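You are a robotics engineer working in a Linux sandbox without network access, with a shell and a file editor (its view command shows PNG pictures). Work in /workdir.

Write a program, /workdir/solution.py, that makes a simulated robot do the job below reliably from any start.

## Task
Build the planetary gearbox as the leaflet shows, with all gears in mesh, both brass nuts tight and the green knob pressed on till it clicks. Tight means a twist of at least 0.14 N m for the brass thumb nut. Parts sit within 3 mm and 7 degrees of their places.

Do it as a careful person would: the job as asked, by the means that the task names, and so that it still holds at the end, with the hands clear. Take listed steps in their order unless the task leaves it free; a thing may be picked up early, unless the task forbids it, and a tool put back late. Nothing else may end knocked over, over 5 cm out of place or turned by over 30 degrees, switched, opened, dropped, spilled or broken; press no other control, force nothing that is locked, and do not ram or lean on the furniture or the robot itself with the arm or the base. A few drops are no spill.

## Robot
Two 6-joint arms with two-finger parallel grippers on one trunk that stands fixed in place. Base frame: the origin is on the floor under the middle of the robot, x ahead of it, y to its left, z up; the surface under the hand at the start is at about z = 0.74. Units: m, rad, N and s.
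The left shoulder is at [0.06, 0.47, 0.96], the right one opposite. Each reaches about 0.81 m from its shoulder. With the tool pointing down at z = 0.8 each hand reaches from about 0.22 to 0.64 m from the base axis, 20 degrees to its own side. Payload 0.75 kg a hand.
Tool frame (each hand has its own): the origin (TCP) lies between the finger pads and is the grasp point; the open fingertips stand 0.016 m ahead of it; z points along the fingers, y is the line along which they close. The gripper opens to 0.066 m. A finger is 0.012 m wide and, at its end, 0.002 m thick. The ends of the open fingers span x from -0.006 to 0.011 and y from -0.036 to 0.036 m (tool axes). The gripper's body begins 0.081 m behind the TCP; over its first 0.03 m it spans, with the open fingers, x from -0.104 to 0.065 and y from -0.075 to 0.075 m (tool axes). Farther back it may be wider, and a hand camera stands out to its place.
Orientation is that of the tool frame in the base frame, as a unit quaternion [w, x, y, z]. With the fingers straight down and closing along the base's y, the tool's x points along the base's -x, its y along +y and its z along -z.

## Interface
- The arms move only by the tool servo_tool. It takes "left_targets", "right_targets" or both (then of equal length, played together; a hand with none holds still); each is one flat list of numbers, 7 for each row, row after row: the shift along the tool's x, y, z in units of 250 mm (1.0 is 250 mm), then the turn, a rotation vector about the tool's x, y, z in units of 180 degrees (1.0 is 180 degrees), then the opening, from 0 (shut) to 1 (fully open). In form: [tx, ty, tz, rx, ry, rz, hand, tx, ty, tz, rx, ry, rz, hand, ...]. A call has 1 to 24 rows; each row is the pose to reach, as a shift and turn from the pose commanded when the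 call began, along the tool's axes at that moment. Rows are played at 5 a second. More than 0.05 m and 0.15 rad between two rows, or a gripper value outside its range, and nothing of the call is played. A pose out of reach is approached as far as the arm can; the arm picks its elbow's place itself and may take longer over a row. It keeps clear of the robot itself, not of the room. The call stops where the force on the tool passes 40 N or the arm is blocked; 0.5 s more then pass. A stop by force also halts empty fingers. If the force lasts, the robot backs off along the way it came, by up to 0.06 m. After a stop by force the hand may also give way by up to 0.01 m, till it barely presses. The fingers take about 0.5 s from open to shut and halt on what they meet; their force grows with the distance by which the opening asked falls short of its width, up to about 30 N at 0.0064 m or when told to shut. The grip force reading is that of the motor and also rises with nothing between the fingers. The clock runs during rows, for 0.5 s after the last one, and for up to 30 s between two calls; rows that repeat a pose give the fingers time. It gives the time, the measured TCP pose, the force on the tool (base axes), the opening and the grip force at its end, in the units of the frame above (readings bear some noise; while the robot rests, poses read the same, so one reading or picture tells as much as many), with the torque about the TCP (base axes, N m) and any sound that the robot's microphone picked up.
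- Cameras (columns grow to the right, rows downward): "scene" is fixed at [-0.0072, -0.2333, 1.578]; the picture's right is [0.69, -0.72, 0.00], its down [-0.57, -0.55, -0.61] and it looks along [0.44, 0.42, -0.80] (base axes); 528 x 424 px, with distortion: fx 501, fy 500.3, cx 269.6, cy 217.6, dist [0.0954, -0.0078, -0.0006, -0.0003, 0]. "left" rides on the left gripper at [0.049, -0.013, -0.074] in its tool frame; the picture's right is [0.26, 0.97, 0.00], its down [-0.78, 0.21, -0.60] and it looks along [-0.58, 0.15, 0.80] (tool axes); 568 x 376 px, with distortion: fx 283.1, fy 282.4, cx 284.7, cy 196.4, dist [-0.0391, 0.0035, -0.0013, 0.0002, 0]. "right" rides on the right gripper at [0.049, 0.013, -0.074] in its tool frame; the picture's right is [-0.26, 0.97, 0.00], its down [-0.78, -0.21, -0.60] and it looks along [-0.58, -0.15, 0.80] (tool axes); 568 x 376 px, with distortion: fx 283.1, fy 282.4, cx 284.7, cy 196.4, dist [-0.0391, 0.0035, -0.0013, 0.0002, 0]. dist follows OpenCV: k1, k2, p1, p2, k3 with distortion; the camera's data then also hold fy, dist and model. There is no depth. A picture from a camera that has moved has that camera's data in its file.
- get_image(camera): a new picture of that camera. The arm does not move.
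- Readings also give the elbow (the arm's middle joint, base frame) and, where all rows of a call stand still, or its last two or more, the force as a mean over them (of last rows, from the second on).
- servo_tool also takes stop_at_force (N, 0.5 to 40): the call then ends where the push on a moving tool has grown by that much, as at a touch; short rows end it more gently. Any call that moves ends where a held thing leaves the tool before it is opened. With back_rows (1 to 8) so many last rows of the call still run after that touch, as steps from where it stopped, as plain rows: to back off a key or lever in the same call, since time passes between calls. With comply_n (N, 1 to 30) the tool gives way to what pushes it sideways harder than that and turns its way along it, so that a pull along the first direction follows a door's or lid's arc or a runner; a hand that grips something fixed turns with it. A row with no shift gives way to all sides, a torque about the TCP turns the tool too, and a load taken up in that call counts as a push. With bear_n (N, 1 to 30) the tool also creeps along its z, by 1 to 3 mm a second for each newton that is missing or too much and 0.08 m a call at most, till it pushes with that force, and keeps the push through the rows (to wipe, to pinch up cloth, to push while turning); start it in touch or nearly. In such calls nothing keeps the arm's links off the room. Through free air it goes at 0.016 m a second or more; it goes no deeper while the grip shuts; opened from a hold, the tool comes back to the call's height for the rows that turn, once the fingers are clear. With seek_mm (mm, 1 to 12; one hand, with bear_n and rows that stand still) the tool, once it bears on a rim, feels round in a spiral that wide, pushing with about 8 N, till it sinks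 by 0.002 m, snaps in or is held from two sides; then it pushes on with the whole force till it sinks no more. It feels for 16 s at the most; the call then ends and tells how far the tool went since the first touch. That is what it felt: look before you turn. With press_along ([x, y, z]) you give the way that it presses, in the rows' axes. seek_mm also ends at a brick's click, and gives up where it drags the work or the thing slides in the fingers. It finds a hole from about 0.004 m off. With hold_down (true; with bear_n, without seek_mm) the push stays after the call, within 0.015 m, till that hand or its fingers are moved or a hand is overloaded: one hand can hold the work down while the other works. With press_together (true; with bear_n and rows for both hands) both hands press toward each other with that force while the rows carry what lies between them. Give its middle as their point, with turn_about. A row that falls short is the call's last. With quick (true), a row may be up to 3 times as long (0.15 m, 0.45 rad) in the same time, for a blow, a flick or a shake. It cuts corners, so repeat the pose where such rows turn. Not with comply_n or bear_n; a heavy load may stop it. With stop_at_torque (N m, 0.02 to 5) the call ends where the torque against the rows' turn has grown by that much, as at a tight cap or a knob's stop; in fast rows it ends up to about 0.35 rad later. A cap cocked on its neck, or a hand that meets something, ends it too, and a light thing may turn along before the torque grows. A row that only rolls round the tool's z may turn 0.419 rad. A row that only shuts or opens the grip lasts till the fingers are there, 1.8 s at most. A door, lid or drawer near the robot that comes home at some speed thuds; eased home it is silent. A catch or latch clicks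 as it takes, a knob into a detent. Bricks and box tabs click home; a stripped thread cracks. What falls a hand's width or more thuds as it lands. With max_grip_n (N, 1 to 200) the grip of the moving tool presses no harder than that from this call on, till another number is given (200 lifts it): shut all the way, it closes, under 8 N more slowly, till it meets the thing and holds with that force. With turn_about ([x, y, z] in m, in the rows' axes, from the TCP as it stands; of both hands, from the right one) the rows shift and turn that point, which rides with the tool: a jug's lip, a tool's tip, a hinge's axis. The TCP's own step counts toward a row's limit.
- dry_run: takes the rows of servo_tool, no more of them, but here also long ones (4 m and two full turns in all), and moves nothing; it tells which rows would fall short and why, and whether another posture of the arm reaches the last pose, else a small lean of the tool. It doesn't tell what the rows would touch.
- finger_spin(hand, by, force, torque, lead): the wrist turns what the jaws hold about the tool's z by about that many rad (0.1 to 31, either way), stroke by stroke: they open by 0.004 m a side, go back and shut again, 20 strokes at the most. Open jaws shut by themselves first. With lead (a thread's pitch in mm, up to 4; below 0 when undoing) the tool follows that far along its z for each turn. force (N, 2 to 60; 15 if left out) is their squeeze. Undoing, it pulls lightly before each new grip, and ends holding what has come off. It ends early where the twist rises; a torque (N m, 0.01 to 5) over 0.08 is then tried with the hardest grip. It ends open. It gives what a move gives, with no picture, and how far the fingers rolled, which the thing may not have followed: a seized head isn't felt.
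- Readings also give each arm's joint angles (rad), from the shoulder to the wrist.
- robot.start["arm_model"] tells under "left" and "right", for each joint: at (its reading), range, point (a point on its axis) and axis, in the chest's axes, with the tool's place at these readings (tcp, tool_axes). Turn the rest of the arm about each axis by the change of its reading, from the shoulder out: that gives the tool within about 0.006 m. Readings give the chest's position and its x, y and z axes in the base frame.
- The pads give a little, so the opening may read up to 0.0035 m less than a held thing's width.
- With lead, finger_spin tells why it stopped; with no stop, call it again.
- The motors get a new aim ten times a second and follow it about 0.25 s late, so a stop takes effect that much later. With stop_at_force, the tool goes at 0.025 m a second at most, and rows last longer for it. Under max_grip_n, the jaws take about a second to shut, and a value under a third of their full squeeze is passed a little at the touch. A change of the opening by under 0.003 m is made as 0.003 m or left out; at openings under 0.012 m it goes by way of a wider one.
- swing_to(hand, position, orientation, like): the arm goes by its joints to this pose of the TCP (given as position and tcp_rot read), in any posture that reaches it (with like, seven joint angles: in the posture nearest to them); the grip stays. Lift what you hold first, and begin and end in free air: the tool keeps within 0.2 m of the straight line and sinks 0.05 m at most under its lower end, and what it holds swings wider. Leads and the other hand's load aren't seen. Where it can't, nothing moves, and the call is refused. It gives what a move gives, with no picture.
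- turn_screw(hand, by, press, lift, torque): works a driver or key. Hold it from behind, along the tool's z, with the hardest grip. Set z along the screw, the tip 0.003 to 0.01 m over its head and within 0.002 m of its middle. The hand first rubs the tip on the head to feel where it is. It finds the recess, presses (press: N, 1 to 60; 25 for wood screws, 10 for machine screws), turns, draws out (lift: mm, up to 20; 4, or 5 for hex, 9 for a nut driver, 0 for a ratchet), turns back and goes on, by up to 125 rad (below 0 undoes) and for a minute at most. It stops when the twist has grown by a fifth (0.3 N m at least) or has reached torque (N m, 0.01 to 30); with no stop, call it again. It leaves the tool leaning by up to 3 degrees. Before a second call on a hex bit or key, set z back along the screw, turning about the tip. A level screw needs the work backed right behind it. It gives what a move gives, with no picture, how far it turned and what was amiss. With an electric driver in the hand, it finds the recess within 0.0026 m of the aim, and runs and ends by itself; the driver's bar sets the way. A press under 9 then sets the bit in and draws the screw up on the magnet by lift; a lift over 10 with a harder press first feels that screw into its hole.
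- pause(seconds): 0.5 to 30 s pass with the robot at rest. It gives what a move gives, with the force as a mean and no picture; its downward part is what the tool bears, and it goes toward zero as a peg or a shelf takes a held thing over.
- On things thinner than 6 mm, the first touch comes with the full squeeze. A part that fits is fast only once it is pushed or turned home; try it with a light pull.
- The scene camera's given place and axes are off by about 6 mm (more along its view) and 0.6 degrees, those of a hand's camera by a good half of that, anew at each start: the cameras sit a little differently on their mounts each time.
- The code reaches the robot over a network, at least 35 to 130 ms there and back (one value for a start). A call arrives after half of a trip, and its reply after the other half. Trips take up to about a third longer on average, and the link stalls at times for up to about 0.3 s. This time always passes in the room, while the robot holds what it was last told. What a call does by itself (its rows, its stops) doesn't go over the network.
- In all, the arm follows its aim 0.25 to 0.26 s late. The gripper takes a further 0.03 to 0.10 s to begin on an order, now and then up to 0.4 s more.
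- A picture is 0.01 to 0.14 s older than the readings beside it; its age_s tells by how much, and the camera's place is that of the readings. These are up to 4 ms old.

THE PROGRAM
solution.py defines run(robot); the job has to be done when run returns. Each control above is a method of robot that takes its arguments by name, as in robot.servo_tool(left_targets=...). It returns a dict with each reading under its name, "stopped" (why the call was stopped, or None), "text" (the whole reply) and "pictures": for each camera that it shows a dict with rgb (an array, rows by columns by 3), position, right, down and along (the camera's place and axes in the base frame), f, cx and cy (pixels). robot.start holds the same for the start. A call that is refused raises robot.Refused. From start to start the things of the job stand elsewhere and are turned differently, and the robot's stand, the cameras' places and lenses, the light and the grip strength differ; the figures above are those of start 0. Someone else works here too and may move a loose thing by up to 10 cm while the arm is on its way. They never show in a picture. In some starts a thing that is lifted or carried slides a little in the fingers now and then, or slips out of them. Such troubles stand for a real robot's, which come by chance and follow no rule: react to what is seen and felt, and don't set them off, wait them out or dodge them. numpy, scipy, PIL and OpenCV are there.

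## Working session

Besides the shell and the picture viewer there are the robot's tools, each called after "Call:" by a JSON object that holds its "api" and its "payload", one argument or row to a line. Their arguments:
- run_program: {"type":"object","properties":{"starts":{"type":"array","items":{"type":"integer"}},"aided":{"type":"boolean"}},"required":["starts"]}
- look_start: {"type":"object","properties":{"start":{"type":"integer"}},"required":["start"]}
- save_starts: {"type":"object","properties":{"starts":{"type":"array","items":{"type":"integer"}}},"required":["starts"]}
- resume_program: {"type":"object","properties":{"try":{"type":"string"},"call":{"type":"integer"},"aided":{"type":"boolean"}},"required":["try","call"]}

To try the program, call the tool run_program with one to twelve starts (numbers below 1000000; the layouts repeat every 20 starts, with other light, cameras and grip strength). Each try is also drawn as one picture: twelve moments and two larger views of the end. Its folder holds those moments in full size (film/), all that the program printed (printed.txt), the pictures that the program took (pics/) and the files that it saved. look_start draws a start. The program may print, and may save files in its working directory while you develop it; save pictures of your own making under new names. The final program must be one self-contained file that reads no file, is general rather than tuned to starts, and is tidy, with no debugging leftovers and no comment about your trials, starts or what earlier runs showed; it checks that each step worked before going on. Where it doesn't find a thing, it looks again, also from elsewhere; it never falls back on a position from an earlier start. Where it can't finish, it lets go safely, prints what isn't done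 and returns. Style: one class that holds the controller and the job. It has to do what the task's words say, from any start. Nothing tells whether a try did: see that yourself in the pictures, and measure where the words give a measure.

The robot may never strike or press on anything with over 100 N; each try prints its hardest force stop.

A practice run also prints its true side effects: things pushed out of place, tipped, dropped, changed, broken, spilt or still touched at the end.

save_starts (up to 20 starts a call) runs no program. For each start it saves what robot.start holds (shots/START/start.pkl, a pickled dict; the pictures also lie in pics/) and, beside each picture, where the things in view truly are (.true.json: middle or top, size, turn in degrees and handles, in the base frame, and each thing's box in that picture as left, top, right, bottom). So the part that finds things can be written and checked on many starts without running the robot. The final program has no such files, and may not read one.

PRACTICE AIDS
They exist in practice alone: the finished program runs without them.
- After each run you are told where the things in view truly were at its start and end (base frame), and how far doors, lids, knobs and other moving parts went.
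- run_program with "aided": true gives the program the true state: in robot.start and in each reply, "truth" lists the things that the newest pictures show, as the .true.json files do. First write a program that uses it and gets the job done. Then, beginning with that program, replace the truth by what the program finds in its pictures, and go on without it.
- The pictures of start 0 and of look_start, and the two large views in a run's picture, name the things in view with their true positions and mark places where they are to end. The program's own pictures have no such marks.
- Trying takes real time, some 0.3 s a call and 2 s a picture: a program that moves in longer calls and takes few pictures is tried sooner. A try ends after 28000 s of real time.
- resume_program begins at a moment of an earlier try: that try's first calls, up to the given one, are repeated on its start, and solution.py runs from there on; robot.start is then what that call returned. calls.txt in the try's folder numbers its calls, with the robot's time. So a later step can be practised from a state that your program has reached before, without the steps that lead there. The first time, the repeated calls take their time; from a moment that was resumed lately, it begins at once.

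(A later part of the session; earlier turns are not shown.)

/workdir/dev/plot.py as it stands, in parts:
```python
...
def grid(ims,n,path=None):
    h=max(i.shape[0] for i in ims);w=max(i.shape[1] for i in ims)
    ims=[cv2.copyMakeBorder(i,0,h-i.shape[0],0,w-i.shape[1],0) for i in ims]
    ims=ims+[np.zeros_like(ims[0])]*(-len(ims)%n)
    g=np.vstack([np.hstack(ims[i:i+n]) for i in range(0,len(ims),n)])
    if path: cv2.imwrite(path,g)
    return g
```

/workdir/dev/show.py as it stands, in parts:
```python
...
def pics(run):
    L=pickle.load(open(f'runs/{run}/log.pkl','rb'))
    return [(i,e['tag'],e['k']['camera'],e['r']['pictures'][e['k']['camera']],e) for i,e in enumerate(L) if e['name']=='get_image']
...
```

```bash
cd /workdir; ls dev; ls runs; cat dev/base1.py
```

```text
an1.py
an2.py
base0.py
base1.py
crops.py
geo0.py
plot.py
show.py
002_start4
003_start16
005_start1
005_start13
005_start16
005_start2
005_start9
006_start13
006_start2
006_start9
import numpy as np, pickle, time
from scipy.spatial.transform import Rotation as Rot
def quat2R(q): return Rot.from_quat([q[1],q[2],q[3],q[0]]).as_matrix()
def R2quat(R):
    q=Rot.from_matrix(R).as_quat(); return [float(x) for x in (q[3],q[0],q[1],q[2])]
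def rv(v): return Rot.from_rotvec(v).as_matrix()
def logR(R): return Rot.from_matrix(R).as_rotvec()
def Rz(a): c,s=np.cos(a),np.sin(a); return np.array([[c,-s,0],[s,c,0],[0,0,1]])
def Ry(a): c,s=np.cos(a),np.sin(a); return np.array([[c,0,s],[0,1,0],[-s,0,c]])
DOWN=np.diag([-1.,1,-1])
def down(yaw=0,lean=0): return Rz(np.radians(yaw))@DOWN@Ry(-np.radians(lean))
SH={'left':np.array([.06,.47,.96]),'right':np.array([.06,-.47,.96])}
SG={'left':np.array([-1,1,1,-1,1,-1.]),'right':np.ones(6)}
L1=np.hypot(.06,.3);A1=np.arctan2(.06,.3);L2=.3;L3=.2
def fk(h,q,jac=False):
    q=q*SG[h]; R0=Rz(q[0]); R1=R0@Ry(q[1]); e=SH[h]+R1@[.06,0,.3]; R2=R1@Ry(q[2]); w=e+R2[:,2]*L2
    R3=R2@Rz(q[3]); R4=R3@Ry(q[4]); R=R4@Rz(q[5]); p=w+R[:,2]*L3
    if not jac: return R,p
    ax=np.array([[0,0,1],R0[:,1],R0[:,1],R2[:,2],R3[:,1],R[:,2]])*SG[h][:,None]; pt=np.array([SH[h],SH[h],e,w,w,w])
    return R,p,np.vstack([np.cross(ax,p-pt).T,ax.T])
def ik(h,R,p):
    w=p-R[:,2]*L3-SH[h]; d=np.linalg.norm(w)
    if d>L1+L2-1e-4: return None
    q0=np.arctan2(w[1],w[0]); el=np.arctan2(np.hypot(w[0],w[1]),w[2])
    q1=el-np.arccos((L1**2+d*d-L2**2)/(2*L1*d))-A1; q2=np.arccos((d*d-L1**2-L2**2)/(2*L1*L2))+A1
    M=(Rz(q0)@Ry(q1+q2)).T@R
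    return np.array([q0,q1,q2,np.arctan2(M[1,2],M[0,2]),np.arccos(np.clip(M[2,2],-1,1)),np.arctan2(M[2,1],-M[2,0])])*SG[h]
class B:
    def __init__(s,robot):
        s.r=robot; s.last=robot.start; s.cmd={h:s.pose(h) for h in('left','right')}; s.open={'left':1.,'right':1.}; s.log=[]
    def pose(s,h): return quat2R(s.last[h+'_tcp_rot']),np.array(s.last[h+'_position'])
    def call(s,name,tag=None,**k):
        r=getattr(s.r,name)(**k)
        if 'left_position' in r: s.last=r
        s.log.append(dict(name=name,k=k,r=r,tag=tag,last={a:b for a,b in s.last.items() if a!='pictures'},cmd={h:(c[0].copy(),c[1].copy()) for h,c in s.cmd.items()}))
        if r.get('stopped') or 'reach' in r['text']: print(len(s.log),str(r.get('stopped'))[:70],[l[-70:] for l in r['text'].split('\n') if 'reach' in l])
        return r
    def swing(s,h,R,p):
        s.cmd[h]=(R,np.array(p,float)); return s.call('swing_to',hand=h,position=[float(x) for x in p],orientation=R2quat(R))
    def move(s,h,R,p,o=None,step=0.03,ang=0.12,hold=1,tag=None,**k):
        if o is not None: s.open[h]=o
        p=np.array(p,float); R0,p0=s.cmd[h]
        def eul(R,p):
            e=Rot.from_matrix(R@DOWN).as_euler('ZYX'); w=p-R[:,2]*L3; hd=np.arctan2(w[1]-SH[h][1],w[0]-SH[h][0])
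            e[0]=hd+(e[0]-hd+np.pi)%(2*np.pi)-np.pi; return np.r_[e,w[:2],p[2]]
        a,b=eul(R0,p0),eul(R,p)
        n=max(1,int(np.ceil(max(np.linalg.norm(p-p0)/step,np.linalg.norm(b[:3]-a[:3])/ang))))
        path=[]
        for i in range(1,n+1):
            x=a+(b-a)*i/n; Ri=Rot.from_euler('ZYX',x[:3]).as_matrix()@DOWN; pi=np.r_[x[3:5]+Ri[:2,2]*L3,x[5]]; q=ik(h,Ri,pi)
            if q is None or q[2]<0.3 or abs(q[5])>3.03 or q[4]>2.18 or q[1]>1.2: print('unreachable',h,p,q); return None
            path.append((Ri,pi))
        path+=[path[-1]]*hold
        while path:
            R0,p0=s.cmd[h]; rows=[]
            for Ri,pi in path[:24]: rows+=list(R0.T@(pi-p0)/.25)+list(logR(R0.T@Ri)/np.pi)+[s.open[h]]
            s.cmd[h]=path[:24][-1]; path=path[24:]
            r=s.call('servo_tool',tag=tag,**{h+'_targets':[float(x) for x in rows]},**k)
            if r['stopped'] or 'out of reach' in r['text']: s.cmd[h]=s.pose(h); return None
        return r
    def pic(s,c,tag=None): return s.call('get_image',tag=tag,camera=c)
    def save(s): pickle.dump(s.log,open('log.pkl','wb'))
```

View /workdir/v/a.png

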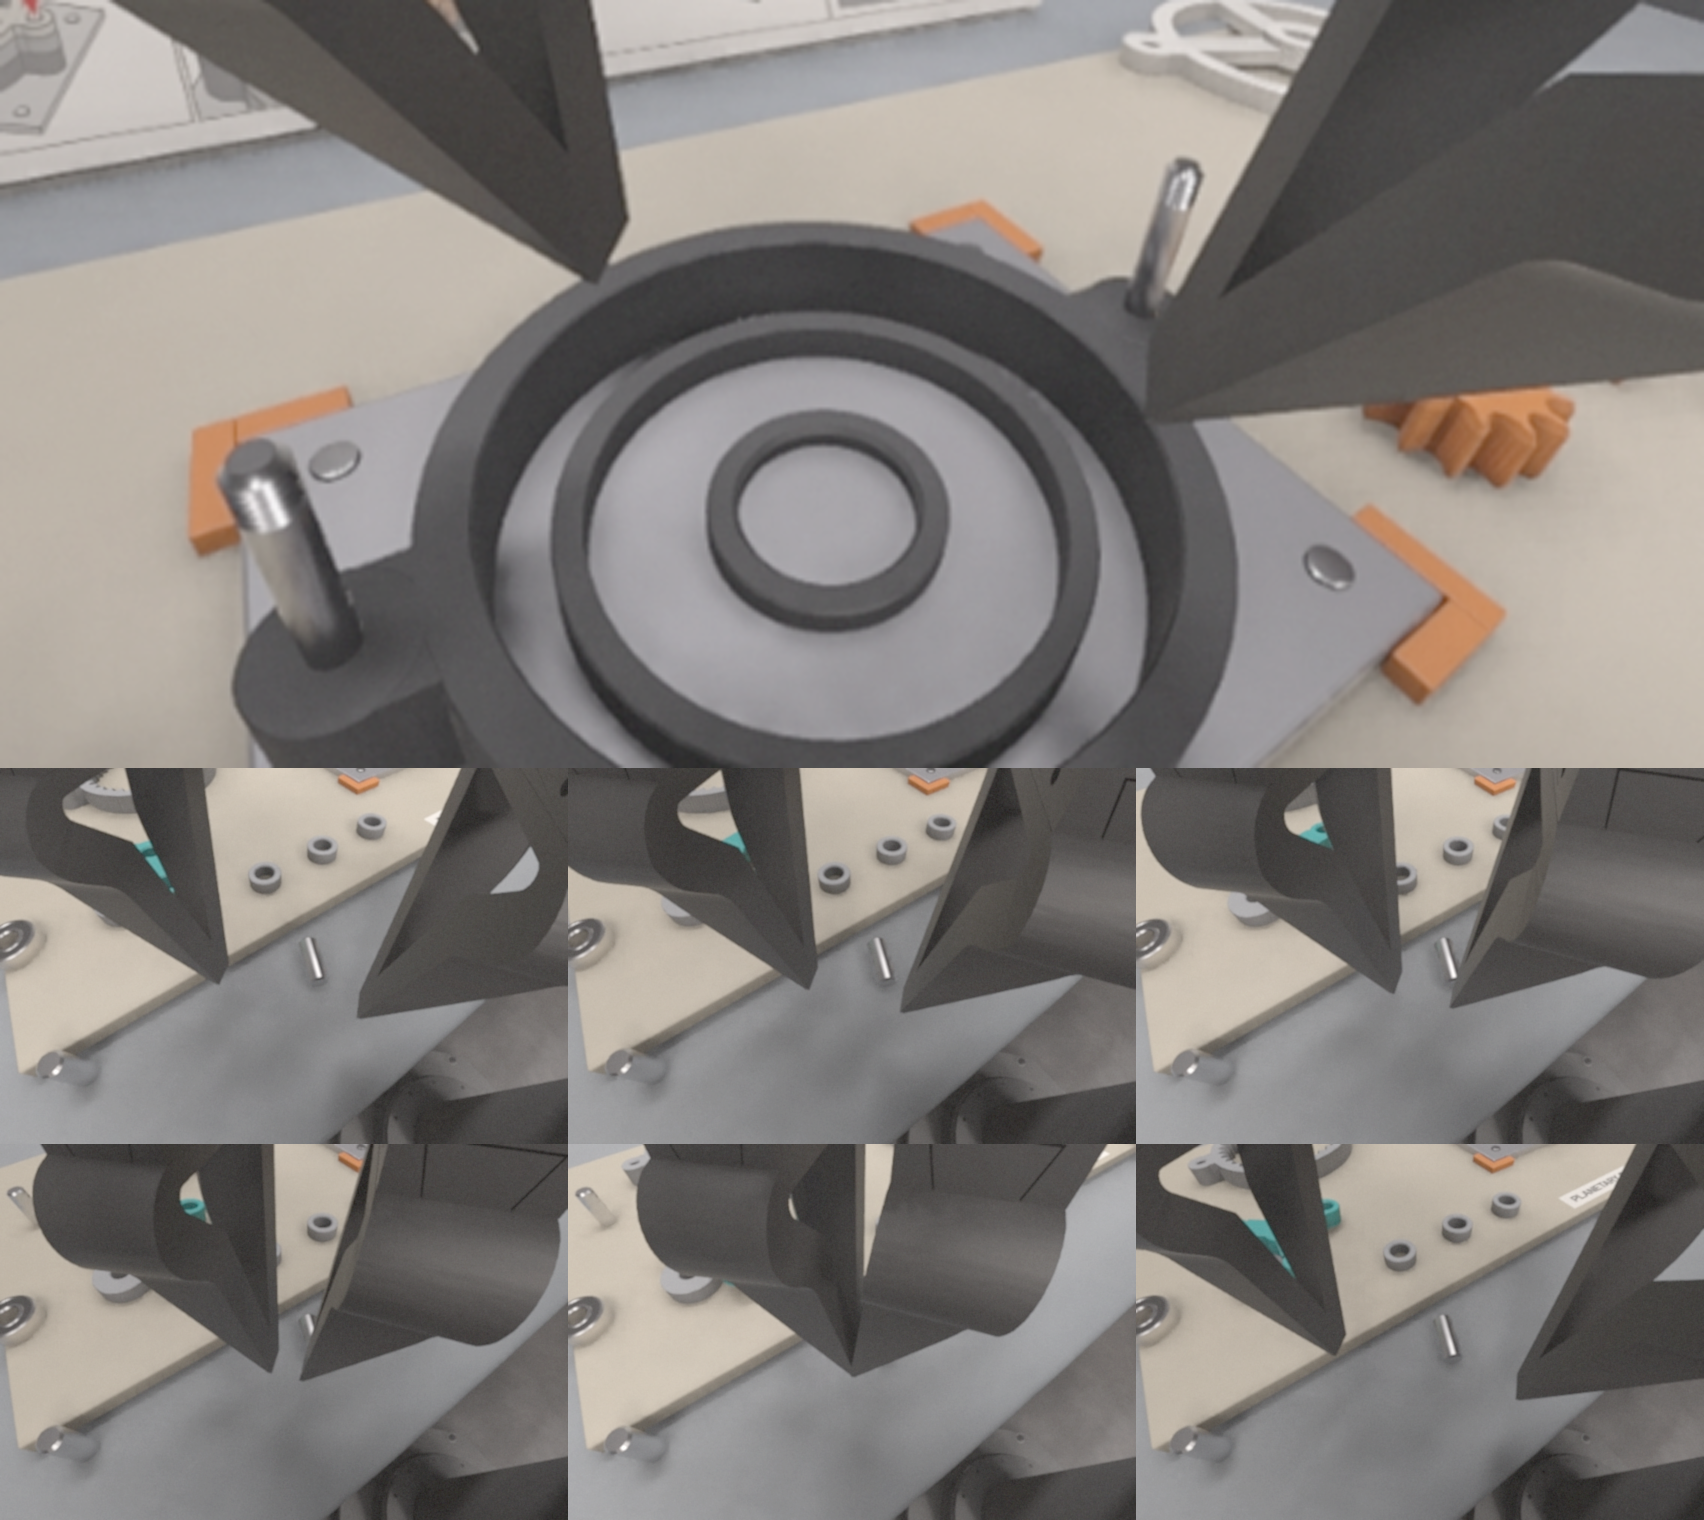

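```bash
cd /workdir; cat dev/show.py; cat dev/plot.py | head -50; head -60 summ.txt; cat solution.py
```

```text
import sys; sys.path.insert(0,'dev')
import pickle,cv2,numpy as np
from plot import grid
def pics(run):
    L=pickle.load(open(f'runs/{run}/log.pkl','rb'))
    return [(i,e['tag'],e['k']['camera'],e['r']['pictures'][e['k']['camera']],e) for i,e in enumerate(L) if e['name']=='get_image']
if __name__=='__main__':
    P=pics(sys.argv[1]); ims=[]
    for i,t,c,p,e in P:
        if any(str(t).startswith(a) or a==str(i) for a in sys.argv[3:]):
            im=np.ascontiguousarray(p['rgb'][::-1,::-1,::-1]); cv2.putText(im,f'{i} {t}',(5,14),0,.5,(0,255,255)); ims.append(im)
    grid(ims[:16],int(sys.argv[2]),'v/a.png')
import numpy as np,cv2
COL=[(200,0,0),(0,0,220),(0,150,0),(150,0,150),(0,150,200),(0,0,0)]
def plot(series,title='',w=520,h=300,line=False):
    im=np.full((h,w,3),255,np.uint8)
    X=np.concatenate([np.asarray(s[0],float) for s in series]);Y=np.concatenate([np.asarray(s[1],float) for s in series])
    x0,x1,y0,y1=X.min(),X.max()+1e-9,Y.min(),Y.max()+1e-9
    f=lambda x,y:(int(50+(x-x0)/(x1-x0)*(w-60)),int(h-25-(y-y0)/(y1-y0)*(h-45)))
    for t in np.linspace(0,1,5):
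        y=y0+t*(y1-y0);x=x0+t*(x1-x0)
        cv2.line(im,f(x0,y),f(x1,y),(220,220,220));cv2.putText(im,'%.3g'%y,(2,f(x0,y)[1]+4),0,.38,(0,0,0))
        cv2.line(im,f(x,y0),f(x,y1),(220,220,220));cv2.putText(im,'%.4g'%x,(f(x,y0)[0]-22,h-8),0,.38,(0,0,0))
    for k,s in enumerate(series):
        P=[f(a,b) for a,b in zip(s[0],s[1])]
        for p in P: cv2.circle(im,p,2,COL[k%6],-1)
        if line: cv2.polylines(im,[np.array(P)],False,COL[k%6])
    cv2.putText(im,title,(60,14),0,.45,(0,0,0)); return im
def grid(ims,n,path=None):
    h=max(i.shape[0] for i in ims);w=max(i.shape[1] for i in ims)
    ims=[cv2.copyMakeBorder(i,0,h-i.shape[0],0,w-i.shape[1],0) for i in ims]
    ims=ims+[np.zeros_like(ims[0])]*(-len(ims)%n)
    g=np.vstack([np.hstack(ims[i:i+n]) for i in range(0,len(ims),n)])
    if path: cv2.imwrite(path,g)
    return g
== 0 [0.364, 0.3291, 1.0814] [0.3532, -0.0168, 0.9629] [-0.0001, -0.0001, 0.96] [-0.0072 -0.2333  1.578 ] {'scene': ((424, 528, 3), 501.0), 'right': ((376, 568, 3), 283.1), 'left': ((376, 568, 3), 283.1)}
  black ball bearing       [0.417, 0.338, 0.756] loc -0.168 -0.063 yaw -141.0 tilt 0 [0.752, 0.76] [0.026, 0.026, 0.008]
  black gearbox housing    [0.48, 0.17, 0.779] loc 0.000 0.000 yaw -90.0 tilt 0 [0.752, 0.806] [0.15, 0.112, 0.054]
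  brass thumb nut          [0.336, 0.219, 0.746] loc -0.049 -0.144 yaw 175.0 tilt 0 [0.74, 0.753] [0.02, 0.02, 0.013]
  brass thumb nut          [0.352, -0.02, 0.758] loc 0.190 -0.128 yaw -16.0 tilt 0 [0.752, 0.765] [0.02, 0.02, 0.013]
  gearbox kit board        [0.48, 0.17, 0.75] loc 0.000 0.000 yaw -90.0 tilt 0 [0.74, 0.761] [0.64, 0.26, 0.021]
  green drive knob         [0.359, -0.086, 0.759] loc 0.256 -0.121 yaw -1.0 tilt 0 [0.752, 0.766] [0.032, 0.032, 0.014]
  grey ring gear           [0.542, 0.365, 0.759] loc -0.195 0.062 yaw -90.0 tilt 0 [0.752, 0.766] [0.143, 0.108, 0.014]
  orange planet gear       [0.333, 0.175, 0.753] loc -0.005 -0.147 yaw 175.0 tilt 22 [0.739, 0.766] [0.035, 0.035, 0.014]
  orange planet gear       [0.445, -0.005, 0.759] loc 0.175 -0.035 yaw -90.0 tilt 0 [0.752, 0.766] [0.035, 0.035, 0.014]
  orange planet gear       [0.445, -0.06, 0.759] loc 0.230 -0.035 yaw -90.0 tilt 0 [0.752, 0.766] [0.035, 0.035, 0.014]
  steel planet axle        [0.465, 0.373, 0.764] loc -0.203 -0.015 yaw -114.0 tilt 0 [0.752, 0.776] [0.01, 0.01, 0.024]
  steel planet axle        [0.354, 0.391, 0.764] loc -0.221 -0.126 yaw 77.0 tilt 0 [0.752, 0.776] [0.01, 0.01, 0.024]
  steel planet axle        [0.489, 0.478, 0.764] loc -0.308 0.009 yaw -87.0 tilt 0 [0.752, 0.776] [0.01, 0.01, 0.024]
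  teal planet carrier      [0.385, 0.493, 0.753] loc -0.323 -0.095 yaw -149.0 tilt 16 [0.732, 0.773] [0.07, 0.063, 0.017]
  white gearbox cover      [0.565, -0.018, 0.758] loc 0.188 0.085 yaw -117.0 tilt 0 [0.752, 0.765] [0.143, 0.108, 0.013]
  yellow sun gear          [0.441, -0.171, 0.762] loc 0.341 -0.039 yaw -170.0 tilt 30 [0.731, 0.792] [0.035, 0.035, 0.046]
== 1 [0.2813, 0.07, 1.0463] [0.3123, -0.1667, 1.0636] [0.0, -0.0, 0.9599] [0.1998 0.6618 1.8632] {'scene': ((424, 528, 3), 567.8), 'right': ((376, 568, 3), 283.1), 'left': ((376, 568, 3), 283.1)}
  black ball bearing       [0.539, 0.304, 0.744] loc -0.334 -0.041 yaw -107.0 tilt 0 [0.74, 0.748] [0.026, 0.026, 0.008]
  black gearbox housing    [0.58, -0.03, 0.779] loc 0.000 0.000 yaw -90.0 tilt 0 [0.752, 0.806] [0.15, 0.112, 0.054]
  brass thumb nut          [0.411, -0.056, 0.746] loc 0.026 -0.169 yaw 10.0 tilt 180 [0.74, 0.753] [0.02, 0.02, 0.013]
  brass thumb nut          [0.436, -0.247, 0.749] loc 0.217 -0.144 yaw -2.0 tilt 51 [0.737, 0.761] [0.02, 0.02, 0.013]
  gearbox kit board        [0.58, -0.03, 0.75] loc 0.000 0.000 yaw -90.0 tilt 0 [0.74, 0.761] [0.64, 0.26, 0.021]
  green drive knob         [0.434, -0.338, 0.753] loc 0.308 -0.146 yaw 147.0 tilt 24 [0.738, 0.768] [0.032, 0.032, 0.014]
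  grey ring gear           [0.634, 0.188, 0.759] loc -0.218 0.054 yaw 83.0 tilt 0 [0.752, 0.766] [0.143, 0.108, 0.014]
  orange planet gear       [0.459, -0.164, 0.759] loc 0.134 -0.121 yaw -11.0 tilt 0 [0.752, 0.766] [0.035, 0.035, 0.014]
  orange planet gear       [0.531, -0.195, 0.759] loc 0.165 -0.049 yaw -70.0 tilt 0 [0.752, 0.766] [0.035, 0.035, 0.014]
  orange planet gear       [0.542, -0.273, 0.759] loc 0.243 -0.038 yaw 85.0 tilt 0 [0.752, 0.766] [0.035, 0.035, 0.014]
  steel planet axle        [0.53, 0.09, 0.764] loc -0.120 -0.050 yaw -21.0 tilt 0 [0.752, 0.776] [0.01, 0.01, 0.024]
  steel planet axle        [0.426, -0.009, 0.745] loc -0.021 -0.154 yaw -88.0 tilt 90 [0.739, 0.751] [0.01, 0.01, 0.024]
  steel planet axle        [0.432, 0.041, 0.745] loc -0.071 -0.148 yaw 91.0 tilt 90 [0.739, 0.751] [0.01, 0.01, 0.024]
  teal planet carrier      [0.453, 0.267, 0.76] loc -0.297 -0.127 yaw 88.0 tilt 0 [0.752, 0.769] [0.07, 0.063, 0.017]
  white gearbox cover      [0.642, -0.225, 0.758] loc 0.195 0.062 yaw -90.0 tilt 0 [0.752, 0.765] [0.143, 0.108, 0.013]
  yellow sun gear          [0.507, -0.383, 0.763] loc 0.353 -0.073 yaw -83.0 tilt 0 [0.74, 0.786] [0.035, 0.035, 0.046]
== 2 [0.3962, 0.2357, 0.9993] [0.3405, -0.0961, 1.0125] [0.0001, 0.0, 0.9599] [-0.033  -0.3625  1.5985] {'scene': ((424, 528, 3), 512.1), 'right': ((376, 568, 3), 283.1), 'left': ((376, 568, 3), 283.1)}
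  black ball bearing       [0.39, 0.182, 0.756] loc -0.112 -0.040 yaw 21.0 tilt 0 [0.752, 0.76] 
  black gearbox housing    [0.43, 0.07, 0.779] loc 0.000 0.000 yaw -90.0 tilt 0 [0.752, 0.806] 
  brass thumb nut          [0.461, -0.043, 0.758] loc 0.113 0.031 yaw -172.0 tilt 0 [0.752, 0.765] 
  brass thumb nut          [0.281, -0.153, 0.746] loc 0.223 -0.149 yaw -102.0 tilt 0 [0.74, 0.753] 
  gearbox kit board        [0.43, 0.07, 0.75] loc 0.000 0.000 yaw -90.0 tilt 0 [0.74, 0.761] [0.64, 0.26, 0.021]
  green drive knob         [0.348, -0.211, 0.759] loc 0.281 -0.082 yaw 179.0 tilt 0 [0.752, 0.766] 
  grey ring gear           [0.484, 0.319, 0.759] loc -0.249 0.054 yaw -25.0 tilt 0 [0.752, 0.766] 
  orange planet gear       [0.294, 0.056, 0.756] loc 0.014 -0.136 yaw 142.0 tilt 43 [0.735, 0.778] 
  orange planet gear       [0.395, -0.105, 0.759] loc 0.175 -0.035 yaw -90.0 tilt 0 [0.752, 0.766] 
  orange planet gear       [0.395, -0.16, 0.759] loc 0.230 -0.035 yaw -90.0 tilt 0 [0.752, 0.766] 
  steel planet axle        [0.278, 0.216, 0.745] loc -0.146 -0.152 yaw -79.0 tilt 90 [0.738, 0.752] 
  steel planet axle        [0.395, 0.217, 0.764] loc -0.147 -0.035 yaw 73.0 tilt 0 [0.752, 0.776] 
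  steel planet axle        [0.441, 0.218, 0.764] loc -0.148 0.011 yaw -116.0 tilt 0 [0.752, 0.776] 
  teal planet carrier      [0.286, 0.288, 0.75] loc -0.218 -0.144 yaw 98.0 tilt 15 [0.732, 0.767] 
  white gearbox cover      [0.513, -0.151, 0.758] loc 0.221 0.083 yaw -16.0 tilt 0 [0.752, 0.765] 
  yellow sun gear          [0.382, -0.32, 0.753] loc 0.390 -0.048 yaw 171.0 tilt 117 [0.724, 0.783] 
== 3 [0.321, 0.1503, 1.0361] [0.3395, -0.1011, 0.9904] [0.0001, 0.0, 0.9599] [ 0.3085 -0.6975  1.3958] {'scene': ((424, 528, 3), 506.3), 'right': ((376, 568, 3), 283.1), 'left': ((376, 568, 3), 283.1)}
  black ball bearing       [0.295, 0.188, 0.752] loc -0.118 -0.135 yaw -175.0 tilt 51 [0.739, 0.765] 
  black gearbox housing    [0.43, 0.07, 0.779] loc 0.000 0.000 yaw -90.0 tilt 0 [0.752, 0.806] 
  brass thumb nut          [0.374, -0.042, 0.758] loc 0.112 -0.056 yaw 99.0 tilt 0 [0.752, 0.765] 
  brass thumb nut          [0.342, -0.149, 0.758] loc 0.219 -0.088 yaw -13.0 tilt 0 [0.752, 0.765] 
  gearbox kit board        [0.43, 0.07, 0.75] loc 0.000 0.000 yaw -90.0 tilt 0 [0.74, 0.761] [0.64, 0.26, 0.021]
  green drive knob         [0.282, -0.203, 0.747] loc 0.273 -0.148 yaw 146.0 tilt 0 [0.74, 0.754] 
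  grey ring gear           [0.511, 0.342, 0.759] loc -0.272 0.081 yaw 85.0 tilt 0 [0.752, 0.766] 
  orange planet gear       [0.285, 0.026, 0.753] loc 0.044 -0.145 yaw -158.0 tilt 24 [0.738, 0.769] 
import numpy as np, pickle, time
from scipy.spatial.transform import Rotation as Rot
def quat2R(q): return Rot.from_quat([q[1],q[2],q[3],q[0]]).as_matrix()
def R2quat(R):
    q=Rot.from_matrix(R).as_quat(); return [float(x) for x in (q[3],q[0],q[1],q[2])]
def rv(v): return Rot.from_rotvec(v).as_matrix()
def logR(R): return Rot.from_matrix(R).as_rotvec()
def Rz(a): c,s=np.cos(a),np.sin(a); return np.array([[c,-s,0],[s,c,0],[0,0,1]])
def Ry(a): c,s=np.cos(a),np.sin(a); return np.array([[c,0,s],[0,1,0],[-s,0,c]])
DOWN=np.diag([-1.,1,-1])
def down(yaw=0,lean=0): return Rz(np.radians(yaw))@DOWN@Ry(-np.radians(lean))
SH={'left':np.array([.06,.47,.96]),'right':np.array([.06,-.47,.96])}
SG={'left':np.array([-1,1,1,-1,1,-1.]),'right':np.ones(6)}
L1=np.hypot(.06,.3);A1=np.arctan2(.06,.3);L2=.3;L3=.2
def fk(h,q,jac=False):
    q=q*SG[h]; R0=Rz(q[0]); R1=R0@Ry(q[1]); e=SH[h]+R1@[.06,0,.3]; R2=R1@Ry(q[2]); w=e+R2[:,2]*L2
    R3=R2@Rz(q[3]); R4=R3@Ry(q[4]); R=R4@Rz(q[5]); p=w+R[:,2]*L3
    if not jac: return R,p
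    ax=np.array([[0,0,1],R0[:,1],R0[:,1],R2[:,2],R3[:,1],R[:,2]])*SG[h][:,None]; pt=np.array([SH[h],SH[h],e,w,w,w])
    return R,p,np.vstack([np.cross(ax,p-pt).T,ax.T])
def ik(h,R,p):
    w=p-R[:,2]*L3-SH[h]; d=np.linalg.norm(w)
    if d>L1+L2-1e-4: return None
    q0=np.arctan2(w[1],w[0]); el=np.arctan2(np.hypot(w[0],w[1]),w[2])
    q1=el-np.arccos((L1**2+d*d-L2**2)/(2*L1*d))-A1; q2=np.arccos((d*d-L1**2-L2**2)/(2*L1*L2))+A1
    M=(Rz(q0)@Ry(q1+q2)).T@R
    return np.array([q0,q1,q2,np.arctan2(M[1,2],M[0,2]),np.arccos(np.clip(M[2,2],-1,1)),np.arctan2(M[2,1],-M[2,0])])*SG[h]
class B:
    def __init__(s,robot):
        s.r=robot; s.last=robot.start; s.cmd={h:s.pose(h) for h in('left','right')}; s.open={'left':1.,'right':1.}; s.log=[]
    def pose(s,h): return quat2R(s.last[h+'_tcp_rot']),np.array(s.last[h+'_position'])
    def call(s,name,tag=None,**k):
        r=getattr(s.r,name)(**k)
        if 'left_position' in r: s.last=r
        s.log.append(dict(name=name,k=k,r=r,tag=tag,last={a:b for a,b in s.last.items() if a!='pictures'},cmd={h:(c[0].copy(),c[1].copy()) for h,c in s.cmd.items()}))
        if r.get('stopped') or 'reach' in r['text']: print(len(s.log),str(r.get('stopped'))[:70],[l[-70:] for l in r['text'].split('\n') if 'reach' in l])
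        return r
    def swing(s,h,R,p):
        s.cmd[h]=(R,np.array(p,float)); return s.call('swing_to',hand=h,position=[float(x) for x in p],orientation=R2quat(R))
    def move(s,h,R,p,o=None,step=0.03,ang=0.12,hold=1,tag=None,**k):
        if o is not None: s.open[h]=o
        p=np.array(p,float); R0,p0=s.cmd[h]
        def eul(R,p):
            e=Rot.from_matrix(R@DOWN).as_euler('ZYX'); w=p-R[:,2]*L3; hd=np.arctan2(w[1]-SH[h][1],w[0]-SH[h][0])
            e[0]=hd+(e[0]-hd+np.pi)%(2*np.pi)-np.pi; return np.r_[e,w[:2],p[2]]
        a,b=eul(R0,p0),eul(R,p)
        n=max(1,int(np.ceil(max(np.linalg.norm(p-p0)/step,np.linalg.norm(b[:3]-a[:3])/ang))))
        path=[]
        for i in range(1,n+1):
            x=a+(b-a)*i/n; Ri=Rot.from_euler('ZYX',x[:3]).as_matrix()@DOWN; pi=np.r_[x[3:5]+Ri[:2,2]*L3,x[5]]; q=ik(h,Ri,pi)
            if q is None or q[2]<0.3 or abs(q[5])>3.03 or q[4]>2.18 or q[1]>1.2: print('unreachable',h,p,q); return None
            path.append((Ri,pi))
        path+=[path[-1]]*hold
        while path:
            R0,p0=s.cmd[h]; rows=[]
            for Ri,pi in path[:24]: rows+=list(R0.T@(pi-p0)/.25)+list(logR(R0.T@Ri)/np.pi)+[s.open[h]]
            s.cmd[h]=path[:24][-1]; path=path[24:]
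            r=s.call('servo_tool',tag=tag,**{h+'_targets':[float(x) for x in rows]},**k)
            if r['stopped'] or 'out of reach' in r['text']: s.cmd[h]=s.pose(h); return None
        return r
    def pic(s,c,tag=None): return s.call('get_image',tag=tag,camera=c)
    def save(s): pickle.dump(s.log,open('log.pkl','wb'))
def head(h,p): return np.degrees(np.arctan2(p[1]-SH[h][1],p[0]-SH[h][0]))
def look(b,h,p,dy=0,lean=0,tag=None,lmax=41):
    p=np.array(p,float)
    for l in range(lean,lmax,2):
        R=down(head(h,p)+dy,l); q=ik(h,R,p)
        if q is not None and q[2]>0.45:
            if b.move(h,R,p,hold=4) is None: return
            if tag: b.pic(h,tag)
            return True
def run(robot):
    b=B(robot); T=robot.start['truth']
    H=np.array([t for t in T if 'housing' in t['name']][0]['centre'])
    b.swing('right',down(10),[0.3,-0.42,1.0]); b.swing('left',down(-10),[0.3,0.42,1.0]); b.pic('scene','scene')
    for h,sg in (('left',1),('right',-1)):
        for dx,dy,z in ((-.15,.25,.98),(-.15,.12,.98),(-.1,0,.98),(-.1,.1,.92)):
            look(b,h,[H[0]+dx,H[1]+sg*dy,z],tag='survey')
        if np.linalg.norm((H-SH[h])[:2])<0.63:
            for z,dy,l in ((.9,0,0),(.86,0,-20),(.83,0,0),(.83,45,0),(.83,-45,0),(.84,0,25),(.85,90,0),(.85,-90,0)):
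                look(b,h,[H[0],H[1],z],dy,l,tag='housing')
            look(b,h,[H[0],H[1],.9])
        first=True
        for t in sorted(T,key=lambda t:t['centre'][1]):
            c=np.array(t['centre']); n=t['name'].split()[-1]+' '+t['name'].split()[0]
            if 'board' in n or 'housing' in n or 'leaf' in n or sg*(c[1]-H[1])<0: continue
            if np.linalg.norm((c-SH[h])[:2])>0.6 or np.linalg.norm(c[:2]-H[:2])<.15: continue
            look(b,h,[c[0],c[1],.87],tag='far '+n)
            d=(c-SH[h])*[1,1,0]; d/=np.linalg.norm(d)
            z=max(.797,t['foot_top_z'][1]+.02); c0=c*[1,1,0]
            look(b,h,c0+[0,0,z]+d*.0,lean=-25,tag='top '+n)
            look(b,h,c0+[0,0,z]-d*.015,tag='near '+n)
            if first:
                for o in (.75,.5,.3,.15,0,1): b.move(h,*b.cmd[h],o=o,hold=5); b.pic(h,'fingers')
                first=False
            look(b,h,c0+[0,0,z+.005]-d*.02,lean=22,tag='side '+n)
            b.move(h,b.cmd[h][0],b.cmd[h][1]*[1,1,0]+[0,0,.87])
        b.move(h,b.cmd[h][0],b.cmd[h][1]*[1,1,0]+[0,0,.95])
        b.move(h,down(-10*sg),[0.3,0.42*sg,1.0])
    b.save()
```

View /workdir/start0/pics/000_scene.png

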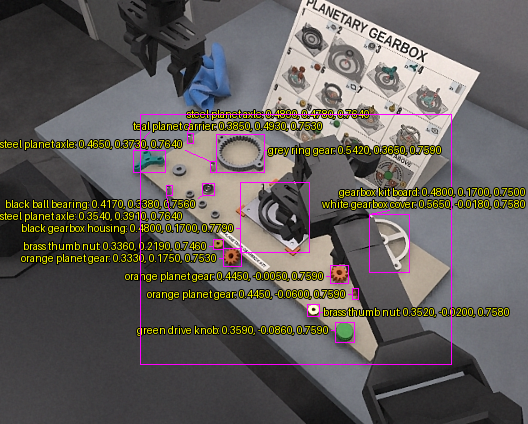

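```bash
cd /workdir; cat dev/crops.py; cat dev/geo0.py; python3 -c "
import sys; sys.path.insert(0,'dev')
from show import *
for r in ['006_start9','006_start13','006_start2']:
    print(r,[(i,t,c[0]) for i,t,c,p,e in pics(r)])
"; ls runs/003_start16/pics | head -30
```

```text
import sys; sys.path.insert(0,'dev')
from show import *
ims=[]
for run in sys.argv[1].split(','):
    for i,t,c,p,e in pics(run):
        if any(a in str(t) for a in sys.argv[3:]) and not str(t).startswith('far'):
            im=np.ascontiguousarray(p['rgb'][::-1,::-1,::-1]); 
            im=im[130:376,170:416].copy(); cv2.putText(im,f'{run[9:]}/{i} {t}',(3,12),0,.42,(0,255,255)); ims.append(im)
grid(ims,int(sys.argv[2]),'v/a.png'); print(len(ims))
import pickle,numpy as np,cv2
def ray(p,u,v):
    K=np.array([[p['f'],0,p['cx']],[0,p['fy'],p['cy']],[0,0,1]])
    x,y=cv2.undistortPoints(np.array([[[u,v]]],float),K,np.array(p['dist'],float))[0,0]
    d=x*np.array(p['right'])+y*np.array(p['down'])+np.array(p['along']); return np.array(p['position']),d
def onz(p,u,v,z):
    o,d=ray(p,u,v); return o+d*(z-o[2])/d[2]
006_start9 [(2, 'scene', 's'), (4, 'survey', 'l'), (6, 'survey', 'l'), (8, 'survey', 'l'), (10, 'survey', 'l'), (12, 'housing', 'l'), (14, 'housing', 'l'), (16, 'housing', 'l'), (18, 'housing', 'l'), (20, 'housing', 'l'), (22, 'housing', 'l'), (24, 'housing', 'l'), (27, 'housing', 'l'), (30, 'far axle steel', 'l'), (32, 'top axle steel', 'l'), (34, 'near axle steel', 'l'), (36, 'fingers', 'l'), (38, 'fingers', 'l'), (40, 'fingers', 'l'), (42, 'fingers', 'l'), (44, 'fingers', 'l'), (46, 'fingers', 'l'), (48, 'side axle steel', 'l'), (51, 'far gear grey', 'l'), (53, 'top gear grey', 'l'), (55, 'near gear grey', 'l'), (57, 'side gear grey', 'l'), (60, 'far carrier teal', 'l'), (62, 'top carrier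 teal', 'l'), (64, 'near carrier teal', 'l'), (66, 'side carrier teal', 'l'), (69, 'far axle steel', 'l'), (71, 'top axle steel', 'l'), (73, 'near axle steel', 'l'), (75, 'side axle steel', 'l'), (78, 'far axle steel', 'l'), (80, 'top axle steel', 'l'), (82, 'near axle steel', 'l'), (84, 'side axle steel', 'l'), (87, 'far bearing black', 'l'), (89, 'top bearing black', 'l'), (91, 'near bearing black', 'l'), (93, 'side bearing black', 'l'), (98, 'survey', 'r'), (100, 'survey', 'r'), (102, 'survey', 'r'), (104, 'survey', 'r'), (106, 'housing', 'r'), (108, 'housing', 'r'), (110, 'housing', 'r'), (112, 'housing', 'r'), (114, 'housing', 'r'), (116, 'housing', 'r'), (119, 'far gear yellow', 'r'), (121, 'top gear yellow', 'r'), (123, 'near gear yellow', 'r'), (125, 'fingers', 'r'), (127, 'fingers', 'r'), (129, 'fingers', 'r'), (131, 'fingers', 'r'), (133, 'fingers', 'r'), (135, 'fingers', 'r'), (137, 'side gear yellow', 'r'), (140, 'far nut brass', 'r'), (142, 'top nut brass', 'r'), (144, 'near nut brass', 'r'), (146, 'side nut brass', 'r'), (149, 'far cover white', 'r'), (151, 'near cover white', 'r'), (153, 'side cover white', 'r'), (156, 'far gear orange', 'r'), (158, 'top gear orange', 'r'), (160, 'near gear orange', 'r'), (162, 'side gear orange', 'r'), (165, 'far knob green', 'r'), (167, 'top knob green', 'r'), (169, 'near knob green', 'r'), (171, 'side knob green', 'r'), (174, 'far gear orange', 'r'), (176, 'top gear orange', 'r'), (178, 'near gear orange', 'r'), (180, 'side gear orange', 'r'), (183, 'far nut brass', 'r'), (185, 'top nut brass', 'r'), (187, 'near nut brass', 'r'), (189, 'side nut brass', 'r')]
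006_start13 [(2, 'scene', 's'), (4, 'survey', 'l'), (6, 'survey', 'l'), (8, 'survey', 'l'), (10, 'survey', 'l'), (12, 'housing', 'l'), (14, 'housing', 'l'), (16, 'housing', 'l'), (18, 'housing', 'l'), (20, 'housing', 'l'), (22, 'housing', 'l'), (24, 'housing', 'l'), (27, 'housing', 'l'), (30, 'far gear grey', 'l'), (32, 'top gear grey', 'l'), (34, 'near gear grey', 'l'), (36, 'fingers', 'l'), (38, 'fingers', 'l'), (40, 'fingers', 'l'), (42, 'fingers', 'l'), (44, 'fingers', 'l'), (46, 'fingers', 'l'), (48, 'side gear grey', 'l'), (51, 'far carrier teal', 'l'), (53, 'top carrier teal', 'l'), (55, 'near carrier teal', 'l'), (57, 'side carrier teal', 'l'), (62, 'survey', 'r'), (64, 'survey', 'r'), (66, 'survey', 'r'), (68, 'survey', 'r'), (70, 'far gear yellow', 'r'), (72, 'top gear yellow', 'r'), (74, 'near gear yellow', 'r'), (76, 'fingers', 'r'), (78, 'fingers', 'r'), (80, 'fingers', 'r'), (82, 'fingers', 'r'), (84, 'fingers', 'r'), (86, 'fingers', 'r'), (88, 'side gear yellow', 'r'), (91, 'far knob green', 'r'), (93, 'top knob green', 'r'), (95, 'near knob green', 'r'), (97, 'side knob green', 'r'), (100, 'far cover white', 'r'), (102, 'top cover white', 'r'), (104, 'near cover white', 'r'), (106, 'side cover white', 'r'), (109, 'far gear orange', 'r'), (111, 'top gear orange', 'r'), (113, 'near gear orange', 'r'), (115, 'side gear orange', 'r'), (118, 'far nut brass', 'r'), (120, 'top nut brass', 'r'), (122, 'near nut brass', 'r'), (124, 'side nut brass', 'r'), (127, 'far gear orange', 'r'), (129, 'top gear orange', 'r'), (131, 'near gear orange', 'r'), (133, 'side gear orange', 'r'), (136, 'far nut brass', 'r'), (138, 'top nut brass', 'r'), (140, 'near nut brass', 'r'), (142, 'side nut brass', 'r')]
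006_start2 [(2, 'scene', 's'), (4, 'survey', 'l'), (6, 'survey', 'l'), (8, 'survey', 'l'), (10, 'survey', 'l'), (12, 'housing', 'l'), (14, 'housing', 'l'), (16, 'housing', 'l'), (18, 'housing', 'l'), (20, 'housing', 'l'), (22, 'housing', 'l'), (24, 'housing', 'l'), (27, 'housing', 'l'), (30, 'far axle steel', 'l'), (32, 'top axle steel', 'l'), (34, 'near axle steel', 'l'), (36, 'fingers', 'l'), (38, 'fingers', 'l'), (40, 'fingers', 'l'), (42, 'fingers', 'l'), (44, 'fingers', 'l'), (46, 'fingers', 'l'), (48, 'side axle steel', 'l'), (51, 'far axle steel', 'l'), (53, 'top axle steel', 'l'), (55, 'near axle steel', 'l'), (57, 'side axle steel', 'l'), (60, 'far carrier teal', 'l'), (62, 'top carrier teal', 'l'), (64, 'near carrier teal', 'l'), (66, 'side carrier teal', 'l'), (69, 'far gear grey', 'l'), (71, 'top gear grey', 'l'), (73, 'near gear grey', 'l'), (75, 'side gear grey', 'l'), (80, 'survey', 'r'), (82, 'survey', 'r'), (84, 'survey', 'r'), (86, 'survey', 'r'), (88, 'far gear yellow', 'r'), (90, 'top gear yellow', 'r'), (92, 'near gear yellow', 'r'), (94, 'fingers', 'r'), (96, 'fingers', 'r'), (98, 'fingers', 'r'), (100, 'fingers', 'r'), (102, 'fingers', 'r'), (104, 'fingers', 'r'), (106, 'side gear yellow', 'r'), (109, 'far knob green', 'r'), (111, 'top knob green', 'r'), (113, 'near knob green', 'r'), (115, 'side knob green', 'r'), (118, 'far gear orange', 'r'), (120, 'top gear orange', 'r'), (122, 'near gear orange', 'r'), (124, 'side gear orange', 'r'), (127, 'far nut brass', 'r'), (129, 'top nut brass', 'r'), (131, 'near nut brass', 'r'), (133, 'side nut brass', 'r'), (136, 'far cover white', 'r'), (138, 'top cover white', 'r'), (140, 'near cover white', 'r'), (142, 'side cover white', 'r'), (145, 'far gear orange', 'r'), (147, 'top gear orange', 'r'), (149, 'near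 gear orange', 'r'), (151, 'side gear orange', 'r')]
000_left.json
000_left.png
000_right.json
000_right.png
000_scene.json
000_scene.png
003_scene.json
003_scene.png
005_left.json
005_left.png
007_left.json
007_left.png
009_left.json
009_left.png
012_left.json
012_left.png
014_left.json
014_left.png
016_left.json
016_left.png
018_left.json
018_left.png
021_left.json
021_left.png
023_left.json
023_left.png
025_left.json
025_left.png
028_left.json
028_left.png
```

```bash
cd /workdir; python3 - <<'E'
import sys; sys.path.insert(0,'dev')
from show import *
ims=[]
for run,ids in (('006_start9',[62,66,55,57,91,93,123,137,144,146]),('006_start13',[55,57,74,88,104,106,95,97,122,124]),('006_start2',[64,92,106,124,34,57,131,142])):
    P={i:(t,p) for i,t,c,p,e in pics(run)}
    for i in ids:
        t,p=P[i]; im=np.ascontiguousarray(p['rgb'][::-1,::-1,::-1]); im=im[120:376,140:440].copy(); cv2.putText(im,f'{run[9:]}/{i} {t}',(3,12),0,.42,(0,255,255)); ims.append(im)
grid(ims,6,'v/a.png')
E
```

```text
(no output)
```

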